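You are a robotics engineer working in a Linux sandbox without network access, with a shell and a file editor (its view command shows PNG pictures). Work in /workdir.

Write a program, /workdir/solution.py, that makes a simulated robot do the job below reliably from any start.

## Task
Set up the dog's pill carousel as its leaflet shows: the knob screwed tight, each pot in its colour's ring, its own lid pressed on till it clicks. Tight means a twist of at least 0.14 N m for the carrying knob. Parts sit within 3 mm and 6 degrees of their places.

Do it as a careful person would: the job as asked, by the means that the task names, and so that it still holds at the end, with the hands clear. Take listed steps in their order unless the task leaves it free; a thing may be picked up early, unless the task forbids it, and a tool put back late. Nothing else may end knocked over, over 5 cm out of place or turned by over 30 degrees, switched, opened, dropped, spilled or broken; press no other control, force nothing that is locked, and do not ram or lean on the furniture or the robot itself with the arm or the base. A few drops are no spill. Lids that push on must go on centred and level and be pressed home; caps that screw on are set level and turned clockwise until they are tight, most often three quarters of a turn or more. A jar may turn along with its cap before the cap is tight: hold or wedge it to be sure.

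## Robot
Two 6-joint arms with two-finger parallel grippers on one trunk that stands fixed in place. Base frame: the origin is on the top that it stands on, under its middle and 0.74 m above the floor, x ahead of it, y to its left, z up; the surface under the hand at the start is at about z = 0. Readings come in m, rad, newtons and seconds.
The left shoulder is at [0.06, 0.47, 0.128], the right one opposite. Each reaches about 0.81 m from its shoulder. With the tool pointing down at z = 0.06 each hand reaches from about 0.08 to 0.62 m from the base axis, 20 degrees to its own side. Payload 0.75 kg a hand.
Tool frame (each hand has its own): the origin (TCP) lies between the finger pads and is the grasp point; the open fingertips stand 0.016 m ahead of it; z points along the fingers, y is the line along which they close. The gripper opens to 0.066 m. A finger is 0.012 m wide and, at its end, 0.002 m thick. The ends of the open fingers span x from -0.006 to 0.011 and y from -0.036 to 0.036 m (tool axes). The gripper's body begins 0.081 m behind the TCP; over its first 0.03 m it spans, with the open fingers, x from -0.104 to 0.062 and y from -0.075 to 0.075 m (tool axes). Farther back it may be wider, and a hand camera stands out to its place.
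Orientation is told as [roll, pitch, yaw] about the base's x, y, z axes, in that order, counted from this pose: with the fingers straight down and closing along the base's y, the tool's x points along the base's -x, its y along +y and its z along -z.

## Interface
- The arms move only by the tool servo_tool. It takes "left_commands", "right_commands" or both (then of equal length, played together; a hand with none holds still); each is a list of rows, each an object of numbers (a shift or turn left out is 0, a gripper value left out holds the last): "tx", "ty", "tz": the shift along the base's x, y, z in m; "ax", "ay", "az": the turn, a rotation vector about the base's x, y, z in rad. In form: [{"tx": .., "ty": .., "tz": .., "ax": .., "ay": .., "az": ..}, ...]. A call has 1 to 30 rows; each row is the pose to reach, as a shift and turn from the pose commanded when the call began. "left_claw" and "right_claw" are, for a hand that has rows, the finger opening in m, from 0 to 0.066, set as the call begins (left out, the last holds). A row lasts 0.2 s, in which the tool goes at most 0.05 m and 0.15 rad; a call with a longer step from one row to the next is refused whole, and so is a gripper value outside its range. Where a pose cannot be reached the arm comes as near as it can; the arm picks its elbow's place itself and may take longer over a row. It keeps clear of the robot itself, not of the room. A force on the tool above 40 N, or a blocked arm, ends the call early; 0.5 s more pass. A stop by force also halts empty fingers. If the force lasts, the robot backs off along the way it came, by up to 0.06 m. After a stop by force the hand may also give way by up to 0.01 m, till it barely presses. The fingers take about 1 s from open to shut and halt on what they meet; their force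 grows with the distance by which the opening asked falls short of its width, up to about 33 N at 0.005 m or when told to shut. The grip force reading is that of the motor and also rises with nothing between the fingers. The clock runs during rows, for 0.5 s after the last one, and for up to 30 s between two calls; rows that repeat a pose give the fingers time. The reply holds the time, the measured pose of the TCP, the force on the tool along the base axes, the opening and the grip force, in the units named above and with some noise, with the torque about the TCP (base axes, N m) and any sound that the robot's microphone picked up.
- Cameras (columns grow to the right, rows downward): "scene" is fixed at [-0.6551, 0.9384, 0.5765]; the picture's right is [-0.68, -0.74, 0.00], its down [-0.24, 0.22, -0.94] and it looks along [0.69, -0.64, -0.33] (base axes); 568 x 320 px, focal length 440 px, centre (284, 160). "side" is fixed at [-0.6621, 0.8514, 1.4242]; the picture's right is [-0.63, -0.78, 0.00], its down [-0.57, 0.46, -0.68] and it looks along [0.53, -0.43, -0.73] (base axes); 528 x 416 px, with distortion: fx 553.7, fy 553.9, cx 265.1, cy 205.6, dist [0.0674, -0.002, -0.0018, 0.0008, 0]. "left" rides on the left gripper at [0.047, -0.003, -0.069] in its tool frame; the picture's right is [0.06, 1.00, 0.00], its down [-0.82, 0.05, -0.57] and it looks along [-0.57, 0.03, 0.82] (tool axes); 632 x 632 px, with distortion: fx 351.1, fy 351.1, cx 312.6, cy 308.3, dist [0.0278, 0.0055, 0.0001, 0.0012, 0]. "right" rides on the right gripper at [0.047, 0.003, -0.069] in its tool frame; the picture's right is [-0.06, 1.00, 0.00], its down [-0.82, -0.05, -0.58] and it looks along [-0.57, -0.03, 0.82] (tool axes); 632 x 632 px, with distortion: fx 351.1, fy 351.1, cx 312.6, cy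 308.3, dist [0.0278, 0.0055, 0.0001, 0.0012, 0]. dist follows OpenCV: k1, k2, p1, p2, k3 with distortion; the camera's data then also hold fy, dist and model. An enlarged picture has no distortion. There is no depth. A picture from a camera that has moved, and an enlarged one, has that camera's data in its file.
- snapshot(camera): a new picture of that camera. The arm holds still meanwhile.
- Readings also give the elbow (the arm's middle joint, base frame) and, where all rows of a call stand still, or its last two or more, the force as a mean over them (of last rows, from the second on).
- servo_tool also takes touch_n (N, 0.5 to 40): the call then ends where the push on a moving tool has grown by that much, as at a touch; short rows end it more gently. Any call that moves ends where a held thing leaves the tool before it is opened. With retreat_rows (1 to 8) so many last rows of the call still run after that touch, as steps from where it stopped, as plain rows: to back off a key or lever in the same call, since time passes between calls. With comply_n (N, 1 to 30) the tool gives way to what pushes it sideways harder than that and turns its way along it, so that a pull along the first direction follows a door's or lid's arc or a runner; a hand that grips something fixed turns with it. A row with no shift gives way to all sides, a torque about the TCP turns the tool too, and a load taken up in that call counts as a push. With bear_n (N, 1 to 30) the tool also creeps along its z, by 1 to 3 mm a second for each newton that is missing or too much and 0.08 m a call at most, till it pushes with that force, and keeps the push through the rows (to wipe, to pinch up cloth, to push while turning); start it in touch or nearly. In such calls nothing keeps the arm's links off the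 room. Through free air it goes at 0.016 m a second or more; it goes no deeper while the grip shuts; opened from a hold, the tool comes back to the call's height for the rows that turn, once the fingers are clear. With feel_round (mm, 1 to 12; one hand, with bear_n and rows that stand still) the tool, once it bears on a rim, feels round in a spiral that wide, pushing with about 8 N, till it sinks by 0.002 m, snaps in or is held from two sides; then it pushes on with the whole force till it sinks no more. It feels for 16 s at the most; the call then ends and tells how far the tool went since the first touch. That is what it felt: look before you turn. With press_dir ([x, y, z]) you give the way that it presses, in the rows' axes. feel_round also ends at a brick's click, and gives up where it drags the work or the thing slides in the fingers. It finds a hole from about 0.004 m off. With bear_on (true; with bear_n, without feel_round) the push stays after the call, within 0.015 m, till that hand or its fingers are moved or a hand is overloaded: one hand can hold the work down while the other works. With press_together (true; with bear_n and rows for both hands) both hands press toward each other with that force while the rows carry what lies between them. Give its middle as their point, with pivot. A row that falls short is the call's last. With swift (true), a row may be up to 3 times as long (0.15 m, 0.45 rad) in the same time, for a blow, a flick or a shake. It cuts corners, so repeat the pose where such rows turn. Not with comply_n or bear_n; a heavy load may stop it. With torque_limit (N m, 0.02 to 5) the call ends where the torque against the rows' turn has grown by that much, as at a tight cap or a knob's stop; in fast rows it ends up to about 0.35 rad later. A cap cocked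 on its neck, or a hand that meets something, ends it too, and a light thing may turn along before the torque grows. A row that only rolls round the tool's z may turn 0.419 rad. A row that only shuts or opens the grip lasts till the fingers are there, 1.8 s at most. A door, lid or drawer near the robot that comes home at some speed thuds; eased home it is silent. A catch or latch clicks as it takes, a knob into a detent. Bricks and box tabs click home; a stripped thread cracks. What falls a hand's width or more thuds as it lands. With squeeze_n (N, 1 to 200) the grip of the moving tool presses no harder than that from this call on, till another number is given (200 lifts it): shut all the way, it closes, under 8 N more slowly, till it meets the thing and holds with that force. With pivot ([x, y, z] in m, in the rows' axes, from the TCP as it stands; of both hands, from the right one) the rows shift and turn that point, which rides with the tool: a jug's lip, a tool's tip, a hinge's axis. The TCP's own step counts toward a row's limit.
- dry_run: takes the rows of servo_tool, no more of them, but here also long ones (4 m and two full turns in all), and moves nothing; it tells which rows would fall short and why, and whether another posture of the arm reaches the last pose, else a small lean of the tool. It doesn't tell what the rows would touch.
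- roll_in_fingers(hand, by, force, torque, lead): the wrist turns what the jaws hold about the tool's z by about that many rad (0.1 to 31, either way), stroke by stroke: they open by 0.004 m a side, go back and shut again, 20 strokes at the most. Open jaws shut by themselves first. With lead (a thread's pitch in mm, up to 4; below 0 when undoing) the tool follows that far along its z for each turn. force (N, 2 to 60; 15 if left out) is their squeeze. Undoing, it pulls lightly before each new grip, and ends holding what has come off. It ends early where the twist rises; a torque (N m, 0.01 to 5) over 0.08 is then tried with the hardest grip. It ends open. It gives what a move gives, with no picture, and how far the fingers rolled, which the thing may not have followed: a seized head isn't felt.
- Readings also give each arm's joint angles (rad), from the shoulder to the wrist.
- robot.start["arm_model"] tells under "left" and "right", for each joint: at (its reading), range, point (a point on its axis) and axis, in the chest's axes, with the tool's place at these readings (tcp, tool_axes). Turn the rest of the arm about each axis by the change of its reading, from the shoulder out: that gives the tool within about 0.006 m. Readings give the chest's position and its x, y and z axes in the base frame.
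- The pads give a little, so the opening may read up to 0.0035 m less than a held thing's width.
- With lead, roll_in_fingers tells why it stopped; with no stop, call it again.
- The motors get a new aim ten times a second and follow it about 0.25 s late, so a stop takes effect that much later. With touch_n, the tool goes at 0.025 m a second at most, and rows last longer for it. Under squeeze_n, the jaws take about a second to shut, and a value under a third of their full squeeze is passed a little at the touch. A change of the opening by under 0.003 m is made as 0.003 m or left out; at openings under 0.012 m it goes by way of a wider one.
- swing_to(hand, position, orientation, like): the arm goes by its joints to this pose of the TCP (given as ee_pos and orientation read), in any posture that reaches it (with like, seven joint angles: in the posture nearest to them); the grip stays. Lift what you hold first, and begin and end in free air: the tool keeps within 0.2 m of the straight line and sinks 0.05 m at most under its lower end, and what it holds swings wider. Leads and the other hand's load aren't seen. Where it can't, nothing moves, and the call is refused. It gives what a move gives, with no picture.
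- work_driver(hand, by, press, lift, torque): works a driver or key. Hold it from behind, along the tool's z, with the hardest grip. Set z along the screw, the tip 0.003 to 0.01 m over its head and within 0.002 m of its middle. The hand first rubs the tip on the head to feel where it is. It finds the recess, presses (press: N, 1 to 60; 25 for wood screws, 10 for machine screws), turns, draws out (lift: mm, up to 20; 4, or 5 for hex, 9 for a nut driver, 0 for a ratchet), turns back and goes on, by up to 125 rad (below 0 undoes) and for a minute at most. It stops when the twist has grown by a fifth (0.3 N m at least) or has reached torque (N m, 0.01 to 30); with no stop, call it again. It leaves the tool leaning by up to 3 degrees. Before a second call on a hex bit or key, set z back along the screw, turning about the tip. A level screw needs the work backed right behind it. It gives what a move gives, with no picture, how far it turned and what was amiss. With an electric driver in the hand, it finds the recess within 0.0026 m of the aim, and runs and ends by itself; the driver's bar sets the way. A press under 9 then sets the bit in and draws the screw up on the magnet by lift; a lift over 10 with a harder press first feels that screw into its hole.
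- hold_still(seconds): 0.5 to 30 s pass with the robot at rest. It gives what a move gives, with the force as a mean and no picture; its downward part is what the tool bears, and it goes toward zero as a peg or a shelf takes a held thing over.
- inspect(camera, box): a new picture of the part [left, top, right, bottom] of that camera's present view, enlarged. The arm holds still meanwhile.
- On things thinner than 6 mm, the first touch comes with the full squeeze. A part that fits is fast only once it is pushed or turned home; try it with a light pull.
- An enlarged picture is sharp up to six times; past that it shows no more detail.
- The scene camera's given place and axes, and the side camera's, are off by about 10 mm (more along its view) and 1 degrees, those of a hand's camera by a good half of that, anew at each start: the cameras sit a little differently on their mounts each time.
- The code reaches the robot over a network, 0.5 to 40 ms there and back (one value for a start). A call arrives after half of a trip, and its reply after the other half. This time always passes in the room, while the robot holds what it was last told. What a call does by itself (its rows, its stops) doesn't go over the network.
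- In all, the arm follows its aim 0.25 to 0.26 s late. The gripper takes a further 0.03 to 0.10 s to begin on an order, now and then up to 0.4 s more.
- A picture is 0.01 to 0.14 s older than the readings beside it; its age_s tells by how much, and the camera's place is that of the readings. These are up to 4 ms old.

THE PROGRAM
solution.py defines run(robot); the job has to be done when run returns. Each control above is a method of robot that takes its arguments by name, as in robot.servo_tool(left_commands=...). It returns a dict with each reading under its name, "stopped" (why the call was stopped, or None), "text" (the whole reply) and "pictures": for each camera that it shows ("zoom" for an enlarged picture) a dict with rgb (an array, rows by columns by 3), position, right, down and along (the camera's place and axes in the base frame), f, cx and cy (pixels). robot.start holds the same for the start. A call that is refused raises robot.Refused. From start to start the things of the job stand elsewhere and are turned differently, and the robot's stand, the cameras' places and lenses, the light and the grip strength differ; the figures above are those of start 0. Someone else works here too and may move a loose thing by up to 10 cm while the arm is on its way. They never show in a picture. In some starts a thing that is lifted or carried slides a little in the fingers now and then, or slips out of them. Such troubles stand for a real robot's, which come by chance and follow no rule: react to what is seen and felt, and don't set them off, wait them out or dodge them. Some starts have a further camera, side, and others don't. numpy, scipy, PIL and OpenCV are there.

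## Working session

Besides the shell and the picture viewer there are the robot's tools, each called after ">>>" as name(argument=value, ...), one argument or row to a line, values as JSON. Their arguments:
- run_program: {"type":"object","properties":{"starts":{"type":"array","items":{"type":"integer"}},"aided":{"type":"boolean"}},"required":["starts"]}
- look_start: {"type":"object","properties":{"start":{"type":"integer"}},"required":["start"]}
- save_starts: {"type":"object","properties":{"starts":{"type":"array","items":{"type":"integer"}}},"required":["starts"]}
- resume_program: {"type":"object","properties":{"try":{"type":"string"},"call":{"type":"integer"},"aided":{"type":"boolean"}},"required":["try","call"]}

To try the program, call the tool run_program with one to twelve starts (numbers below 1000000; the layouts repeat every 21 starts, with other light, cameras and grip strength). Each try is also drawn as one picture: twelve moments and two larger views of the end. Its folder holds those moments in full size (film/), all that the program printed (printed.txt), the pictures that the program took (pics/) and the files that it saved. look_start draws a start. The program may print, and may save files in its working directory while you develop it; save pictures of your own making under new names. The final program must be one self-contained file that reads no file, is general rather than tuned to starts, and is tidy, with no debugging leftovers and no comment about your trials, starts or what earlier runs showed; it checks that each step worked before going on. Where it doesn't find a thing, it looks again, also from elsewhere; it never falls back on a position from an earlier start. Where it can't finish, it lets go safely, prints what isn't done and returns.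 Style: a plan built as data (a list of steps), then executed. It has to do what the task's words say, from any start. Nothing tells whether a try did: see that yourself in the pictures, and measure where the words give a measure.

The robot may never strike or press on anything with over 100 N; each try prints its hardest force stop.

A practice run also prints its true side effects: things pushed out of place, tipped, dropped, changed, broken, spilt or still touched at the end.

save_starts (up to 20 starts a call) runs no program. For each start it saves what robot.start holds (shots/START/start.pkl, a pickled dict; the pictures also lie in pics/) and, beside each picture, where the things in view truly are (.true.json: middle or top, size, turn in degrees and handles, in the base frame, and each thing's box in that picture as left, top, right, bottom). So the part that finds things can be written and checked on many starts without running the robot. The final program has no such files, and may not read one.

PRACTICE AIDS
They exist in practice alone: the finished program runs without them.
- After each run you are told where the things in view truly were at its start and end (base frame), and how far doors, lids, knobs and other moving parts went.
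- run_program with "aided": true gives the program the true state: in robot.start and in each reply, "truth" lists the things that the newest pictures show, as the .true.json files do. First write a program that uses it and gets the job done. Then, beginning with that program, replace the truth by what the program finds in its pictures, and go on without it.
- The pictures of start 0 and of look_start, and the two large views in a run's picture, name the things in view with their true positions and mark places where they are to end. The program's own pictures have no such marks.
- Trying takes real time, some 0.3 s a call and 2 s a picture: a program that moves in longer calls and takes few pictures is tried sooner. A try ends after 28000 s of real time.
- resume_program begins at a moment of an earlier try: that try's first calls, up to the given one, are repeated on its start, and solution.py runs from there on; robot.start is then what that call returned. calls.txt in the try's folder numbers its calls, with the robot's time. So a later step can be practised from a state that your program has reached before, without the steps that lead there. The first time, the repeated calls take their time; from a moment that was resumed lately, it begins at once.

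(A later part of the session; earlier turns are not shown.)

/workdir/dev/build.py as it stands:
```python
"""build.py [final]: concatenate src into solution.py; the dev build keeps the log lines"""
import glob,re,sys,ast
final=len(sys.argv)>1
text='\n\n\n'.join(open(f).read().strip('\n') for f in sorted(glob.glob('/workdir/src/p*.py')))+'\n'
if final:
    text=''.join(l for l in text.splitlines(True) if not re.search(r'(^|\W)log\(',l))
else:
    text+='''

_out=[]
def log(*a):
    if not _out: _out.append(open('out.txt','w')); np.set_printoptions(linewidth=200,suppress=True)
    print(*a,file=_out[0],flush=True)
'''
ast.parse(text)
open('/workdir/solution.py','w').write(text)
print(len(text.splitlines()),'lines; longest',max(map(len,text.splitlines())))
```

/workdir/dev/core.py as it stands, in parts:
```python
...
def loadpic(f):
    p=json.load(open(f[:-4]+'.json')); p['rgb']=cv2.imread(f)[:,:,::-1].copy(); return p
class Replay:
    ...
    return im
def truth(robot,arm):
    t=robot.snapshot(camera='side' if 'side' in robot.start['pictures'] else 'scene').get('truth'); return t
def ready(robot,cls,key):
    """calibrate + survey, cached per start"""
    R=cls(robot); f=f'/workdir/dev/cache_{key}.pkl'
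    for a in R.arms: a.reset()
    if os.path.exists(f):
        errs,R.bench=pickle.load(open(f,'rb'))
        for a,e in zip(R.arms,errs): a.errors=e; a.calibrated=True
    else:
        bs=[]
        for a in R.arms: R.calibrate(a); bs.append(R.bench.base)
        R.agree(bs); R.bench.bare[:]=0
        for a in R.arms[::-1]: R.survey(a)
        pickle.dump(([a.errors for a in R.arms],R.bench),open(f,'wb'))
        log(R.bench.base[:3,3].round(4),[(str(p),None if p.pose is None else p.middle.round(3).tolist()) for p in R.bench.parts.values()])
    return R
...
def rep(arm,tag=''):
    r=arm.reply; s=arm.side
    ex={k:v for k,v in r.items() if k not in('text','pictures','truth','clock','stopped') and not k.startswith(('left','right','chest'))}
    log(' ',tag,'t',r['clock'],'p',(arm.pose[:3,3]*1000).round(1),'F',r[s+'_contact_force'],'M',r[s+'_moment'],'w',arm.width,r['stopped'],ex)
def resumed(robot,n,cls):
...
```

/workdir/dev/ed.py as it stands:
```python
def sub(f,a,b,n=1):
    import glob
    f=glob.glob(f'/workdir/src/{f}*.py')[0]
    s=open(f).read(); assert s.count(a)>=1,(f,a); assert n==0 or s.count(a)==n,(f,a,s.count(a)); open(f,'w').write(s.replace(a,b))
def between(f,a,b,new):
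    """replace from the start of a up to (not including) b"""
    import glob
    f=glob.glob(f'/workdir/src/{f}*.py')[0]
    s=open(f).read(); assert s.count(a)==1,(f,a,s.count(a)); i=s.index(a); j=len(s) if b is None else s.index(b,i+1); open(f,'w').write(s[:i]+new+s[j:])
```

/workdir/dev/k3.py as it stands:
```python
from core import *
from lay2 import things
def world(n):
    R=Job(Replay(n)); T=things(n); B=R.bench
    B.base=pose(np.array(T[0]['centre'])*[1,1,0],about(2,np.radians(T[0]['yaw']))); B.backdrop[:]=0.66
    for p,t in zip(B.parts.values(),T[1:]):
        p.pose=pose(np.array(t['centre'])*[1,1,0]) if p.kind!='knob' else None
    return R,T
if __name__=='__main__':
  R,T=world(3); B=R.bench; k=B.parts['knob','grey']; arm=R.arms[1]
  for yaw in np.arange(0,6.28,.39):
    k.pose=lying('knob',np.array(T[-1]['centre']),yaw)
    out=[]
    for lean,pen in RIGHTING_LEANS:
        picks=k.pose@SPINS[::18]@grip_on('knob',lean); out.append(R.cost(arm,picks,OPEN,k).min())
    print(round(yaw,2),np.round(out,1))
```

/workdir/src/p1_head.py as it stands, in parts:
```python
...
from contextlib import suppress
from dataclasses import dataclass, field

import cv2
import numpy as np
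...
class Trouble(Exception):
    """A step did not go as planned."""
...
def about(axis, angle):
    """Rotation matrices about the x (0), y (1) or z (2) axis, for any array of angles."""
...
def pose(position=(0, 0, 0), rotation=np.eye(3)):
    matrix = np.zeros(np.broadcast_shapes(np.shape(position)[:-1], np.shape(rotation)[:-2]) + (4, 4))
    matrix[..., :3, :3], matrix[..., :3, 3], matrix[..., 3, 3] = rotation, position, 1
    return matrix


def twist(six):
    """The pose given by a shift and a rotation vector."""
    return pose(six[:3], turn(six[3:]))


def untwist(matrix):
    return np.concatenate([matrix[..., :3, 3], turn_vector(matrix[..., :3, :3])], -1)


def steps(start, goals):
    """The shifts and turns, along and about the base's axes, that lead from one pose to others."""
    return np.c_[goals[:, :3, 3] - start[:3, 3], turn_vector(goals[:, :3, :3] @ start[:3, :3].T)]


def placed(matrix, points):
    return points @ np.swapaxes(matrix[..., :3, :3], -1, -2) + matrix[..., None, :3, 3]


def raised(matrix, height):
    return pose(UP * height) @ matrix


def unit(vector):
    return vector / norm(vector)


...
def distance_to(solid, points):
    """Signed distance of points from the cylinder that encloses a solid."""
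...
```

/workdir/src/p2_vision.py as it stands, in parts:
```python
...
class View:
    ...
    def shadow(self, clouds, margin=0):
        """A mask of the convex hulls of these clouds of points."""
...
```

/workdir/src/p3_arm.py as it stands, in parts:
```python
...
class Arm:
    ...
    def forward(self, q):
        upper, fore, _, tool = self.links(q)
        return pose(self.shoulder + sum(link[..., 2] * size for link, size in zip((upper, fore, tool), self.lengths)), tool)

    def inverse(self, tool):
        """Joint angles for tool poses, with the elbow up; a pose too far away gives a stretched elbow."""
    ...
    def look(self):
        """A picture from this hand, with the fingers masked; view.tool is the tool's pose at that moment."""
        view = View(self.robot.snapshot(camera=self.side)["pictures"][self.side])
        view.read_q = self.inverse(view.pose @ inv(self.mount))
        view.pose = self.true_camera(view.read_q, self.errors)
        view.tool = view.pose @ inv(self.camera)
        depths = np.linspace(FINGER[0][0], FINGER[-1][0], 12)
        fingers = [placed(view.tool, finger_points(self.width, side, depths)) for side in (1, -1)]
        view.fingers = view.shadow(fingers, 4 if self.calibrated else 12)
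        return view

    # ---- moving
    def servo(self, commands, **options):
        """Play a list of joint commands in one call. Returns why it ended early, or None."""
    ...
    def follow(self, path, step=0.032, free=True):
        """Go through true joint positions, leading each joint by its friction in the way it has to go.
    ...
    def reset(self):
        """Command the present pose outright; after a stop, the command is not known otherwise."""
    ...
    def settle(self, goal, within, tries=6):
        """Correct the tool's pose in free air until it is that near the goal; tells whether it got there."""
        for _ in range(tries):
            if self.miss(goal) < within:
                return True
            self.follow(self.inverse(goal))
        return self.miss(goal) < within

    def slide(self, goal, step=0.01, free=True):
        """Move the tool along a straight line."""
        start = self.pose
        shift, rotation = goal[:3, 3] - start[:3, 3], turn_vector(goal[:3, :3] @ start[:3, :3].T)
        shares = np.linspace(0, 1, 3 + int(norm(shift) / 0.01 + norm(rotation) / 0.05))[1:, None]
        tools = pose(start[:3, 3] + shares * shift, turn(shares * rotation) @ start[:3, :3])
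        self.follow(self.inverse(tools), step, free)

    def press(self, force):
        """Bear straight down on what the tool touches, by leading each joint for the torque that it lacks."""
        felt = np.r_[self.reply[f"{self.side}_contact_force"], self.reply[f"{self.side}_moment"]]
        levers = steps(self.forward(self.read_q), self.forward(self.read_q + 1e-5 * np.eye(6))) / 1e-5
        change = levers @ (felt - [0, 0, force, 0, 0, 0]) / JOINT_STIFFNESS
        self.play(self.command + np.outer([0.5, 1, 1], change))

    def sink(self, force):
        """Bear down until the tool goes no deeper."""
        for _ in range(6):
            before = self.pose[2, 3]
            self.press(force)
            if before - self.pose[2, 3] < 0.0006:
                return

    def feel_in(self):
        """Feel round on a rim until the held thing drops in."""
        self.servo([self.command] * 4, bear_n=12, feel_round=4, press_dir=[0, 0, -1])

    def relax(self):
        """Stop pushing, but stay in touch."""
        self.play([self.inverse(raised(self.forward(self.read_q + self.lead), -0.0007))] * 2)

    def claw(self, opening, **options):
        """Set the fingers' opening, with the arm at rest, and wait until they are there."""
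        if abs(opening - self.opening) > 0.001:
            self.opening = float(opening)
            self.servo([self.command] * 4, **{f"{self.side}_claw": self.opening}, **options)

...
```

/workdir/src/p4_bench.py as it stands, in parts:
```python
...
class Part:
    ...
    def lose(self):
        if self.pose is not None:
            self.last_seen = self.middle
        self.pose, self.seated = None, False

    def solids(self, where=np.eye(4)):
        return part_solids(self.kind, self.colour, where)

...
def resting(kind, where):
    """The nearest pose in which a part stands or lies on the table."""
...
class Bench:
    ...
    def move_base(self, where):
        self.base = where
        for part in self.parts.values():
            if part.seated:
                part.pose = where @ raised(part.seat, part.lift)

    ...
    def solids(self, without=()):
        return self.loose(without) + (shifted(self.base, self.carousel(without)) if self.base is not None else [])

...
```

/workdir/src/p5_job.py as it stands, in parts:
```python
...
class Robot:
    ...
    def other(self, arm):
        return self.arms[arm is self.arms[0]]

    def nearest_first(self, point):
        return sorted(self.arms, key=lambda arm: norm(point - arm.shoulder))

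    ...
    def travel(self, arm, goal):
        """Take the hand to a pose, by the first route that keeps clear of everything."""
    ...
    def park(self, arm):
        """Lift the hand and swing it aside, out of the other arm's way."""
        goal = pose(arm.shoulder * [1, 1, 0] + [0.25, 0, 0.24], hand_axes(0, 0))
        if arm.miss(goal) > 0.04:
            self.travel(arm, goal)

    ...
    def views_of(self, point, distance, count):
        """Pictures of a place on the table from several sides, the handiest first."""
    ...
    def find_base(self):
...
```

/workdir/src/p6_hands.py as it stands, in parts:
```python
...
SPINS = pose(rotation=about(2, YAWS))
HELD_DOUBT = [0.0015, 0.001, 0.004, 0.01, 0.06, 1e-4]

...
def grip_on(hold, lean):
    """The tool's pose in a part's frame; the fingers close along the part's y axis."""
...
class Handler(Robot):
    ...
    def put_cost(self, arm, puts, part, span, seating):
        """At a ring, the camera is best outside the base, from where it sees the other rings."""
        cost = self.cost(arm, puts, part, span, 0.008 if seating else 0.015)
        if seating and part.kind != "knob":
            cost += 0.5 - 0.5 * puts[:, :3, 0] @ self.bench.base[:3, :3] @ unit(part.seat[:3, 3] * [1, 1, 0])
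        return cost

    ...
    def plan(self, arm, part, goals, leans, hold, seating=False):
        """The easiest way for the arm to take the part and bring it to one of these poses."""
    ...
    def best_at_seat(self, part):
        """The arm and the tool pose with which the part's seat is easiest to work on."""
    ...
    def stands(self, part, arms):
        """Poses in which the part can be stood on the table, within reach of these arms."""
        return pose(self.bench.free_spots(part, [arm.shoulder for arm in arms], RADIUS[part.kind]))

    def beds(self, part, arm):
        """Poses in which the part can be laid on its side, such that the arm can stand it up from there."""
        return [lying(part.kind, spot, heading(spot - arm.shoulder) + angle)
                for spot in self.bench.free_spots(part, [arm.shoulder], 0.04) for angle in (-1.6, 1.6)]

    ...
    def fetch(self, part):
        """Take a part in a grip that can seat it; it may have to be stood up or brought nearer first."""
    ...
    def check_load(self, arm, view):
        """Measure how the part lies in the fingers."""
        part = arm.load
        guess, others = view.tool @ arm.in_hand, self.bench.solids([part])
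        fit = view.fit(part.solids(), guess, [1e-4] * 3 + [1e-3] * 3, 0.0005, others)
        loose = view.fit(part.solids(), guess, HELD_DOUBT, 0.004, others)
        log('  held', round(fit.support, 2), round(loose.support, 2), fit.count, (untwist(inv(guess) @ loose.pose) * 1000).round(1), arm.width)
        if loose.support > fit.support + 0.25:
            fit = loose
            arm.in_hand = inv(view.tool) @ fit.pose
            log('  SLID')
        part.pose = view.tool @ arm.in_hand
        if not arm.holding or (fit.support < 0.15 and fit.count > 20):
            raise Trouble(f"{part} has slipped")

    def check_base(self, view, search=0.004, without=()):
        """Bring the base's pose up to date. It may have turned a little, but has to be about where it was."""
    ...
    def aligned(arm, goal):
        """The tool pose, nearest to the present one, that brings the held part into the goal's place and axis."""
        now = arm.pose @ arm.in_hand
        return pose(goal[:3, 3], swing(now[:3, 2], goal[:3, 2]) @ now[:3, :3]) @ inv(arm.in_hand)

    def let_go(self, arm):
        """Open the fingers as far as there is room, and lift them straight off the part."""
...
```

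```bash
cd /workdir/dev; cat > ../src/p7_steps.py <<'E'
# ------------------------------------------------------------------------------ the job

# How far above its place a part first meets its seat, and where it comes to rest before it is pressed or screwed.
ENTRY = {"pot": RING_TOP - BASE_TOP, "lid": LID_DEPTH, "knob": STUD_TOP - BASE_TOP}
REST = {"pot": 0.0, "lid": 0.002, "knob": 0.0073}
EASY_REACH = 0.555
PITCH = 0.00125
ROLL_LIMIT = 2.7
TIGHT = 0.14
WRIST_FRICTION = 0.08
ATTEMPTS = 5


def is_home(offset):
    return norm(offset[:2]) < 0.0022 and offset[2] < 0.0024 and norm(offset[3:5]) < 0.07


class Job(Handler):
    """The steps of the plan. Each checks its own result, raises Trouble if that is not right, and can be repeated."""

    shaken = True

    def hover_over(self, part):
        """Bring the handiest hand over a part's seat. Returns that move."""
        move = self.best_at_seat(part)
        if not move.arm:
            raise Trouble(f"no hand gets to the place of {part}")
        self.park(self.other(move.arm))
        self.travel(move.arm, raised(move.put, HOVER))
        return move

    def draw_base_near(self):
        """If the base stands too far off, hook the shut fingers into its nearest ring and draw it in."""
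        bench = self.bench
        for _ in range(3):
            shoulder = self.nearest_first(bench.base[:3, 3])[0].shoulder
            way = (shoulder - bench.base[:3, 3]) * [1, 1, 0]
            if norm(way) < EASY_REACH:
                return
            pulls = about(2, np.array([0, -0.25, 0.25, -0.5, 0.5])) @ unit(way) * (norm(way) - EASY_REACH + 0.02)
            room = [min(distance_to(solid, bench.base[:3, 3] + pull) for solid in bench.loose()) for pull in pulls]
            pull = pulls[np.minimum(room, BASE_RADIUS + 0.02).argmax()]
            pot = min((bench.parts["pot", colour] for colour in COLOURS),
                      key=lambda part: -(bench.base @ part.seat)[:3, 3] @ pull)
            move = self.hover_over(pot)
            arm, relative = move.arm, inv(bench.base) @ raised(move.put, -0.011)
            self.check_base(arm.look(), 0.012)
            hook, slack = bench.base @ relative, 0.012 * unit(pull)
            arm.claw(0)
            arm.settle(raised(hook, 0.015), 0.002)
            arm.slide(hook)
            arm.slide(pose(pull + slack) @ hook, free=False)
            arm.slide(pose(pull) @ hook, free=False)
            arm.slide(raised(pose(pull) @ hook, HOVER))
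            arm.claw(OPEN)
            self.find_base()
        raise Trouble("the base does not come nearer")

    def insert(self, part):
        """Fetch a part and lower it into its seat. Returns the arm, which still holds it."""
        move = self.fetch(part)
        arm, entry, rest = move.arm, ENTRY[part.kind], REST[part.kind]
        self.travel(arm, raised(move.put, entry + 0.035))
        self.line_up(arm, entry + 0.012, 0.003, search=0.012)
        arm.heard = ""
        for _ in range(3):
            goal = self.line_up(arm, entry + 0.003, 0.0008)
            arm.slide(raised(goal, max(entry - 0.006, rest - 0.001)), 0.004, free=False)
            log('  enter', ((arm.pose - goal)[:3, 3] * 1000).round(1), arm.reply[arm.side + '_contact_force'])
            arm.sink(7)
            log('  rest', ((arm.pose - goal)[:3, 3] * 1000).round(1), arm.reply[arm.side + '_contact_force'])
            if (arm.pose - goal)[2, 3] > rest + 0.0015:
                arm.feel_in()
                log('  felt', ((arm.pose - goal)[:3, 3] * 1000).round(1), arm.reply[arm.side + '_contact_force'])
                arm.sink(7)
                log('  rest', ((arm.pose - goal)[:3, 3] * 1000).round(1), arm.reply[arm.side + '_contact_force'])
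            if (arm.pose - goal)[2, 3] < rest + 0.002 or "snap" in arm.heard:
                return arm
            arm.slide(raised(arm.pose, entry + 0.008 - (arm.pose - goal)[2, 3]))
        raise Trouble(f"{part} does not go in")

    def line_up(self, arm, height, within, search=0.004):
        """Bring the held part that high over its seat, by eye. Returns the tool pose that seats it."""
        view = arm.look()
        self.check_load(arm, view)
        self.check_base(view, search)
        goal = self.aligned(arm, self.bench.base @ arm.load.seat)
        arm.settle(raised(goal, height), within, 5)
        log('  over', ((arm.pose - goal)[:3, 3] * 1000).round(1))
        return goal

    def release(self, arm):
        arm.load.seated = True
        self.let_go(arm)
        self.bench.move_base(self.bench.base)

    def offset(self, view, part):
        """How a seated part lies against its place, along and about its axes; None if the picture does not tell."""
        self.check_base(view, 0.008, [part])
        seat, others = self.bench.base @ part.seat, self.bench.solids([part])
        fit = view.fit(part.solids(), part.pose, [0.001, 0.001, 0.002, 0.03, 0.03, 1e-4], 0.003, others)
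        if fit.support < 0.6:
            askew = max((view.fit(part.solids(), raised(part.pose, lift), [0.004] * 3 + [0.15, 0.15, 1e-4], 0.008, others)
                         for lift in (0, 0.005, 0.011)), key=lambda option: option.support)
            log('  askew?', round(fit.support, 2), round(askew.support, 2), (untwist(inv(seat) @ askew.pose) * 1000).round(1))
            fit = askew if askew.support > max(fit.support + 0.25, 0.5) else fit
        log('  seat', part, round(fit.support, 2), fit.count, (untwist(inv(seat) @ fit.pose) * 1000).round(1))
        return untwist(inv(seat) @ fit.pose) if fit.support > 0.25 else None

    def examine(self, arm, part):
        """A seated part's offset, as seen from where the hand is, or else from other sides."""
        for view in chain([arm.look()], self.views_of(part.middle, 0.2, 3)):
            offset = self.offset(view, part)
            if offset is not None:
                return offset
        part.lose()
        raise Trouble(f"{part} is not in its place")

    def unseat(self, part, offset):
        """Note that a part has to be taken up again from where it has stuck."""
        part.seated, part.pose = False, self.bench.base @ part.seat @ twist(offset)
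        raise Trouble(f"{part} sits askew")

    # ---- the knob

    def fit_knob(self, knob):
        if not knob.seated:
            arm = self.insert(knob)
            knob.lift = REST["knob"]
            self.stroke(arm, knob, WRIST_FRICTION)
            self.release(arm)
        self.tighten(knob)

    @staticmethod
    def screw(arm, knob, pace, count, **options):
        """Roll the wrist clockwise in so many rows, following the thread down. Tells whether it was stopped."""
        before = arm.command[5]
        rolls = np.unique(np.minimum(before + pace * np.arange(1, count + 1), ROLL_LIMIT))
        rows = np.tile(arm.command, (len(rolls), 1))
        rows[:, 5] = rolls
        sinking = pose(np.outer(before - rolls, UP * PITCH / (2 * np.pi)))
        stopped = arm.servo(arm.inverse(sinking @ arm.forward(rows)), **options)
        knob.lift -= (arm.command[5] - before) * PITCH / (2 * np.pi)
        log('  turn', arm.q[5].round(2), arm.reply[arm.side + '_contact_force'], arm.reply[arm.side + '_moment'], 'lift', round(knob.lift * 1000, 1))
        if stopped and "torque" not in stopped:
            raise Trouble(f"the {arm.side} arm was stopped: {stopped}")
        return bool(stopped)

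    def stroke(self, arm, knob, friction):
        """Turn the held knob to the end of the wrist's range; tells whether it got tight before that.

        Where the twist rises, it goes on in small steps. The knob is tight when the twist is well above
        what is asked, or stays above that for so long that the base must be turning along.
        """
        while arm.command[5] < ROLL_LIMIT - 0.01:
            if self.screw(arm, knob, 0.14 if knob.lift > 0.002 else 0.06, MOST_ROWS, torque_limit=0.2):
                twists = []
                while arm.command[5] < ROLL_LIMIT - 0.01 and (len(twists) < 6 or np.median(twists[-5:]) > TIGHT):
                    self.screw(arm, knob, 0.008, 2)
                    twists.append(arm.torque - friction)
                    if twists[-1] > 2.5 * TIGHT or len(twists) > 45:
                        return True
        return False

    def tighten(self, knob):
        """Turn the knob down its thread, stroke by stroke."""
        arm, frictions = self.nearest_first(knob.middle)[0], [WRIST_FRICTION]

        def grip():
            q = arm.inverse(knob.pose @ grip_on("knob", 0))
            return arm.forward(np.r_[q[:5], -ROLL_LIMIT])

        def measure():
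            offset = self.offset(arm.look(), knob)
            knob.lift = max(knob.lift if offset is None else offset[2], 0)
            self.bench.move_base(self.bench.base)

        self.park(self.other(arm))
        arm.claw(0.05)
        self.travel(arm, raised(grip(), 0.03))
        measure()
        for _ in range(14):
            arm.follow(arm.inverse(grip()), 0.045)
            frictions.append(abs(arm.torque))
            measure()
            arm.settle(grip(), 0.001, 3)
            if not arm.grip(HOLDS["knob"][1]):
                knob.lose()
                raise Trouble("the knob is not on its stud")
            tight = self.stroke(arm, knob, max(np.median(frictions), WRIST_FRICTION))
            arm.relax()
            arm.claw(0.05)
            self.bench.move_base(self.bench.base)
            if tight:
                arm.slide(raised(arm.pose, 0.03))
                measure()
                if knob.lift > 0.0025:
                    raise Trouble("the knob jams above its seat")
                knob.lift = 0.0
                return
        raise Trouble("the knob does not get tight")

    # ---- pots and lids

    def seat_pot(self, pot):
        if pot.seated:
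            arm = self.hover_over(pot).arm
        else:
            arm = self.insert(pot)
            self.release(arm)
        offset = self.examine(arm, pot)
        if not is_home(offset):
            self.unseat(pot, offset)

    def close_lid(self, lid):
        if lid.seated:
            arm = self.hover_over(lid).arm
        else:
            arm = self.insert(lid)
            self.press_home(arm, lid, (12, 16, 20, 24))
            self.release(arm)
        offset = self.examine(arm, lid)
        if not (lid.clicked and is_home(offset)) and (lid.clicked or offset[2] < 0.006):
            offset = self.examine(self.push_on(lid, offset), lid)
        if not lid.clicked and offset[2] > 0.004:
            self.unseat(lid, offset)
        if not (lid.clicked and is_home(offset)):
            raise Trouble(f"{lid} is not home")

    @staticmethod
    def press_home(arm, lid, forces):
        """Bear down harder and harder, until a click is heard or the hand has sunk farther than the lid can."""
        start = arm.pose
        with suppress(Trouble):
            for force in forces:
                if "snap" in arm.heard or (start - arm.pose)[2, 3] > 0.004 + lid.lift:
                    break
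                arm.press(force)
                log('  press', force, ((arm.pose - start)[:3, 3] * 1000).round(1), arm.reply[arm.side + '_contact_force'], arm.reply[arm.side + '_moment'])
        lid.clicked |= "snap" in arm.heard

    def push_on(self, lid, offset):
        """Press on a lid with the shut fingertips, at its high side if it is tilted. Returns the arm."""
        arm = self.hover_over(lid).arm
        self.check_base(arm.look(), 0.008, [lid])
        side = np.clip(0.12 * np.array([-offset[4], offset[3]]), -0.01, 0.01)
        top = placed(self.bench.base @ lid.seat @ twist(offset), np.array([[*side, HEIGHT["lid"]]]))[0]
        goal = pose(top, arm.pose[:3, :3]) @ pose(-TIP)
        arm.claw(0)
        arm.settle(raised(goal, 0.008), 0.001)
        arm.heard, lid.lift = "", 0.002 + max(offset[2], 0)
        arm.slide(raised(goal, -0.001), 0.004, free=False)
        self.press_home(arm, lid, (6, 10, 14) if lid.clicked else (10, 16, 22, 27, 32, 36))
        lid.lift = 0.0
        arm.relax()
        arm.slide(raised(arm.pose, HOVER))
        arm.claw(OPEN)
        return arm

    # ---- running the plan

    @staticmethod
    def back_off(arm):
        """Take an arm in hand and lift it clear. It keeps what it carries, and lets go of anything else."""
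        arm.reset()
        if arm.load and not arm.holding:
            arm.load.pose = arm.pose @ arm.in_hand
            arm.load.lose()
            arm.load = None
        if not arm.load and arm.opening < arm.width - 0.008:
            arm.claw(min(arm.width + 0.008, OPEN))
        if arm.pose[2, 3] < 0.12:
            arm.slide(raised(arm.pose, 0.04))
        if not arm.load:
            arm.claw(OPEN)

    def put_aside(self, arm):
        """Put what the hand holds on open table, by touch."""
        part = arm.load
        goals = [*self.stands(part, [arm]), *(self.beds(part, arm) if part.kind == "knob" else [])]
        puts = np.vstack([goal @ SPINS for goal in goals]) @ inv(arm.in_hand)
        costs = self.put_cost(arm, puts, part, arm.span, False)
        self.travel(arm, raised(puts[np.lexsort((puts[:, 2, 2], costs))[0]], 0.02))
        arm.lower_to_touch()
        self.let_go(arm)
        part.pose = resting(part.kind, part.pose)

    def recover(self):
        """Lift the hands clear, make sure of the base, and put down what is still held."""
        for arm in self.arms:
            self.back_off(arm)
        if all(arm.calibrated for arm in self.arms):
            with suppress(Trouble):
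                self.find_base()
        for arm in self.arms:
            if arm.load:
                self.put_aside(arm)

    def stand_back(self):
        for arm in self.arms:
            self.park(arm)

    def perform(self, step):
        """Do a step, recovering and trying again after whatever goes wrong; tells whether it got done."""
        for _ in range(ATTEMPTS):
            try:
                log('STEP', step.name, _dump(self, step.name))
                if self.shaken:
                    self.recover()
                self.shaken = True
                step.action(self, *(self.bench.parts[key] for key in step.parts))
                self.shaken = False
                return True
            except Exception as trouble:
                print(f"{step.name}: {trouble}")
                log('TROUBLE', step.name, str(trouble)[:150], max(arm.reply['clock'] for arm in self.arms), '' if isinstance(trouble, Trouble) else __import__('traceback').format_exc())
        return False


Step = namedtuple("Step", "name action parts needs", defaults=((), None))
PLAN = [
    Step("calibrate the arms", Job.calibrate_arms),
    Step("survey the table", Job.survey, (), "calibrate the arms"),
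    Step("have the base within reach", Job.draw_base_near, (), "survey the table"),
    Step("screw the knob tight", Job.fit_knob, [("knob", "grey")], "survey the table"),
    *(Step(f"seat the {c} pot", Job.seat_pot, [("pot", c)], "survey the table") for c in COLOURS),
    *(Step(f"press the {c} lid on", Job.close_lid, [("lid", c)], f"seat the {c} pot") for c in COLOURS),
    *(Step(f"check the {c} pot and lid", Job.close_lid, [("lid", c)], f"press the {c} lid on") for c in COLOURS),
    Step("take the hands clear", Job.stand_back),
]


def run(robot):
    job, undone = Job(robot), []
    for step in PLAN:
        if step.needs in undone or not job.perform(step):
            undone.append(step.name)
    print("Not done: " + "; ".join(undone) if undone else "The pill carousel is set up.")
    log('END', undone)
E
python - <<'E'
from ed import *
sub('p1','from dataclasses import dataclass, field\n','from dataclasses import dataclass, field\nfrom itertools import chain\n')
sub('p3','''    def relax(self):''','''    def lower_to_touch(self):
        """Creep down until something is met."""
        self.servo([self.command] * 15, bear_n=5, press_dir=[0, 0, -1])
        self.reset()

    def relax(self):''')
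sub('p3','''        view.fingers = view.shadow(fingers, 4 if self.calibrated else 12)
''','''        view.fingers = view.shadow(fingers, 4 if self.calibrated else 12)
        log('  pic', _dump(None, self.side))
''')
sub('p6','''        loose = view.fit(part.solids(), guess, HELD_DOUBT, 0.004, others)
''','''        loose = view.fit(part.solids(), guess, HELD_DOUBT, 0.004, others)
        if max(fit.support, loose.support) < 0.35:
            loose = view.fit(part.solids(), guess, 3 * HELD_DOUBT, 0.01, others)
''')
sub('p6','HELD_DOUBT = [0.0015, 0.001, 0.004, 0.01, 0.06, 1e-4]','HELD_DOUBT = np.array([0.0015, 0.001, 0.004, 0.01, 0.06, 1e-4])')
E
cat > hooks.py <<'E'
import pickle as _pickle
_out, _jobs, _calls = [], [], [0]
def log(*a):
    if not _out: _out.append(open('out.txt','w')); np.set_printoptions(linewidth=200,suppress=True)
    if a[0]=='  pic': print(f'  #{a[1]}',end='',file=_out[0])
    else: print(*a,file=_out[0],flush=True)
def _state(job):
    B=job.bench; key={id(p):k for k,p in B.parts.items()}
    arms=[dict({k:getattr(a,k) for k in 'errors calibrated opening in_hand span command lead band way'.split()},load=key.get(id(a.load)),reply={k:v for k,v in a.reply.items() if k not in('pictures','text','truth','arm_model')}) for a in job.arms]
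    return dict(arms=arms,base=B.base,backdrop=B.backdrop,bare=B.bare,parts={k:dict(vars(p)) for k,p in B.parts.items()},shaken=job.shaken)
def _restore(job,s):
    B=job.bench; B.base,B.backdrop,B.bare,job.shaken=s['base'],s['backdrop'],s['bare'],s['shaken']
    for k,d in s['parts'].items(): vars(B.parts[k]).update(d)
    for a,d in zip(job.arms,s['arms']): vars(a).update(d); a.load=B.parts.get(d['load'])
def _dump(job,tag):
    if job is not None: _jobs[:]=[job]
    if _jobs and _calls[0]>=0:
        with open('states.pkl','ab') as f: _pickle.dump((_calls[0],tag,_state(_jobs[0])),f)
    return _calls[0]
class _Counted:
    def __init__(s,robot): s._r=robot; s.start=robot.start; s.Refused=robot.Refused
    def __getattr__(s,k):
        def call(**kw):
            _calls[0]+=1
            return getattr(s._r,k)(**kw)
        return call
_run=run
def run(robot): _run(_Counted(robot))
E
python - <<'E'
s=open('build.py').read()
i=s.index("    text+='''"); j=s.index('ast.parse')
s=s[:i]+"    text+='\\n\\n'+open('/workdir/dev/hooks.py').read()\n"+s[j:]
open('build.py','w').write(s)
s=open('core.py').read()
s=s.replace("np.set_printoptions(linewidth","_log0=log; exec(open('/workdir/dev/hooks.py').read())\nif os.path.basename(os.getcwd()) in('dev','workdir'): log=_log0; _calls[0]=-1\nnp.set_printoptions(linewidth",1)
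s=s[:s.index('def truth(')]+'''def states(run):
    out=[]
    with open(f'/workdir/runs/{run}/states.pkl','rb') as f:
        while True:
            try: out.append(pickle.load(f))
            except Exception: return out
def startof(run): return int(run.split('start')[1].split('_')[0])
def job_at(run,s):
    R=Job(Replay(startof(run) if startof(run)<100 else startof(run)%21)); _restore(R,s)
    for a in R.arms:
        p=loadpic(f'/workdir/runs/{run}/pics/000_{a.side}.png')
    return R
def replay(run,call):
    """(job, arm, view) as they were at the picture of that call"""
    n,side,s=next(x for x in states(run) if x[0]==call and x[1] in('left','right'))
    R=job_at(run,s); arm=R.arms[side=='right']; arm.robot.pic=loadpic(f'/workdir/runs/{run}/pics/{call:03d}_{side}.png')
    return R,arm,arm.look()
def rep(arm,tag=''):
    r=arm.reply; s=arm.side
    log(' ',tag,'t',r['clock'],'p',(arm.pose[:3,3]*1000).round(1),'F',r[s+'_contact_force'],'M',r[s+'_moment'],'w',arm.width,r['stopped'],r.get('heard'))
def resumed(robot,run,call):
    """rebuild the controller at a resumed moment (a STEP line's call number)"""
    s=[x for x in states(run) if x[0]==call][-1][2]
    R=job_at(run,s); _calls[0]=0; _jobs[:]=[R]
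    for a in R.arms: a.robot=_Counted(robot); a.reply=robot.start if a.side+'_ee_pos' in robot.start else a.reply
    return R
'''
open('core.py','w').write(s)
s=open('hooks.py').read()
s=s.replace("'errors calibrated","'mount shoulder lengths errors calibrated")
open('hooks.py','w').write(s)
s=open('core.py').read()
s=s.replace("""    for a in R.arms:
        p=loadpic(f'/workdir/runs/{run}/pics/000_{a.side}.png')
""","")
open('core.py','w').write(s)
E
python build.py; python plansim.py 2; ls ../runs/021_start24/pics | head -8; python -m pyflakes ../solution.py 2>&1 | head
```

```text
1811 lines; longest 342
2 r[10,11](1.7)rR0.0 0 | 2 r[11,10]R0.0 lR0.8 R0.8 lR0.9 R0.9 R0.8 R1.6/0.16 R0.8 R0.4 R0.6 R1.0 R0.6 R0.5 R0.5 R1.9 4
000_left.json
000_left.png
000_right.json
000_right.png
000_scene.json
000_scene.png
000_side.json
000_side.png
python3.13: No module named pyflakes
```

```bash
cd /workdir && ls && wc -l solution.py src/* dev/*.py && ls runs | tail -20
```

```text
dev
pics
runs
shots
solution.py
src
src_bak_019
src_bak_027
start0
  1811 solution.py
   222 src/p1_head.py
   233 src/p2_vision.py
   299 src/p3_arm.py
   202 src/p4_bench.py
   209 src/p5_job.py
   270 src/p6_hands.py
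   339 src/p7_steps.py
    28 dev/bench0.py
    17 dev/bench1.py
    14 dev/bench2.py
    11 dev/build.py
    12 dev/coll.py
    34 dev/colstat.py
    46 dev/core.py
    22 dev/crops.py
    17 dev/crops2.py
    15 dev/dry1.py
    20 dev/dry2.py
    12 dev/dry3.py
    21 dev/dry4.py
    12 dev/dry5.py
    24 dev/dry6.py
    18 dev/dry7.py
    14 dev/dry8.py
    66 dev/e1.py
   179 dev/e2.py
     9 dev/ed.py
    34 dev/fitbase0.py
    28 dev/hooks.py
    16 dev/k3.py
    10 dev/k4.py
    20 dev/kin0.py
    14 dev/lay2.py
     9 dev/lay3.py
    20 dev/layouts.py
    46 dev/lib0.py
    25 dev/model0.py
    21 dev/mont.py
   225 dev/p2_old.py
    42 dev/parts0.py
    23 dev/plansim.py
    11 dev/plot.py
    15 dev/poses0.py
    15 dev/pp.py
    11 dev/show.py
    14 dev/stiff0.py
    12 dev/stiff1.py
    14 dev/t1.py
     9 dev/t2.py
    17 dev/testcal.py
    73 dev/vis0.py
  4900 total
011_start0
012_start0
013_start0
014_start0
015_start0
016_start0
017_start0
018_start0
019_start0
019_start3
020_start3
021_start22
021_start23
021_start24
021_start25
021_start26
021_start27
025_start24
026_start24
027_start24
```

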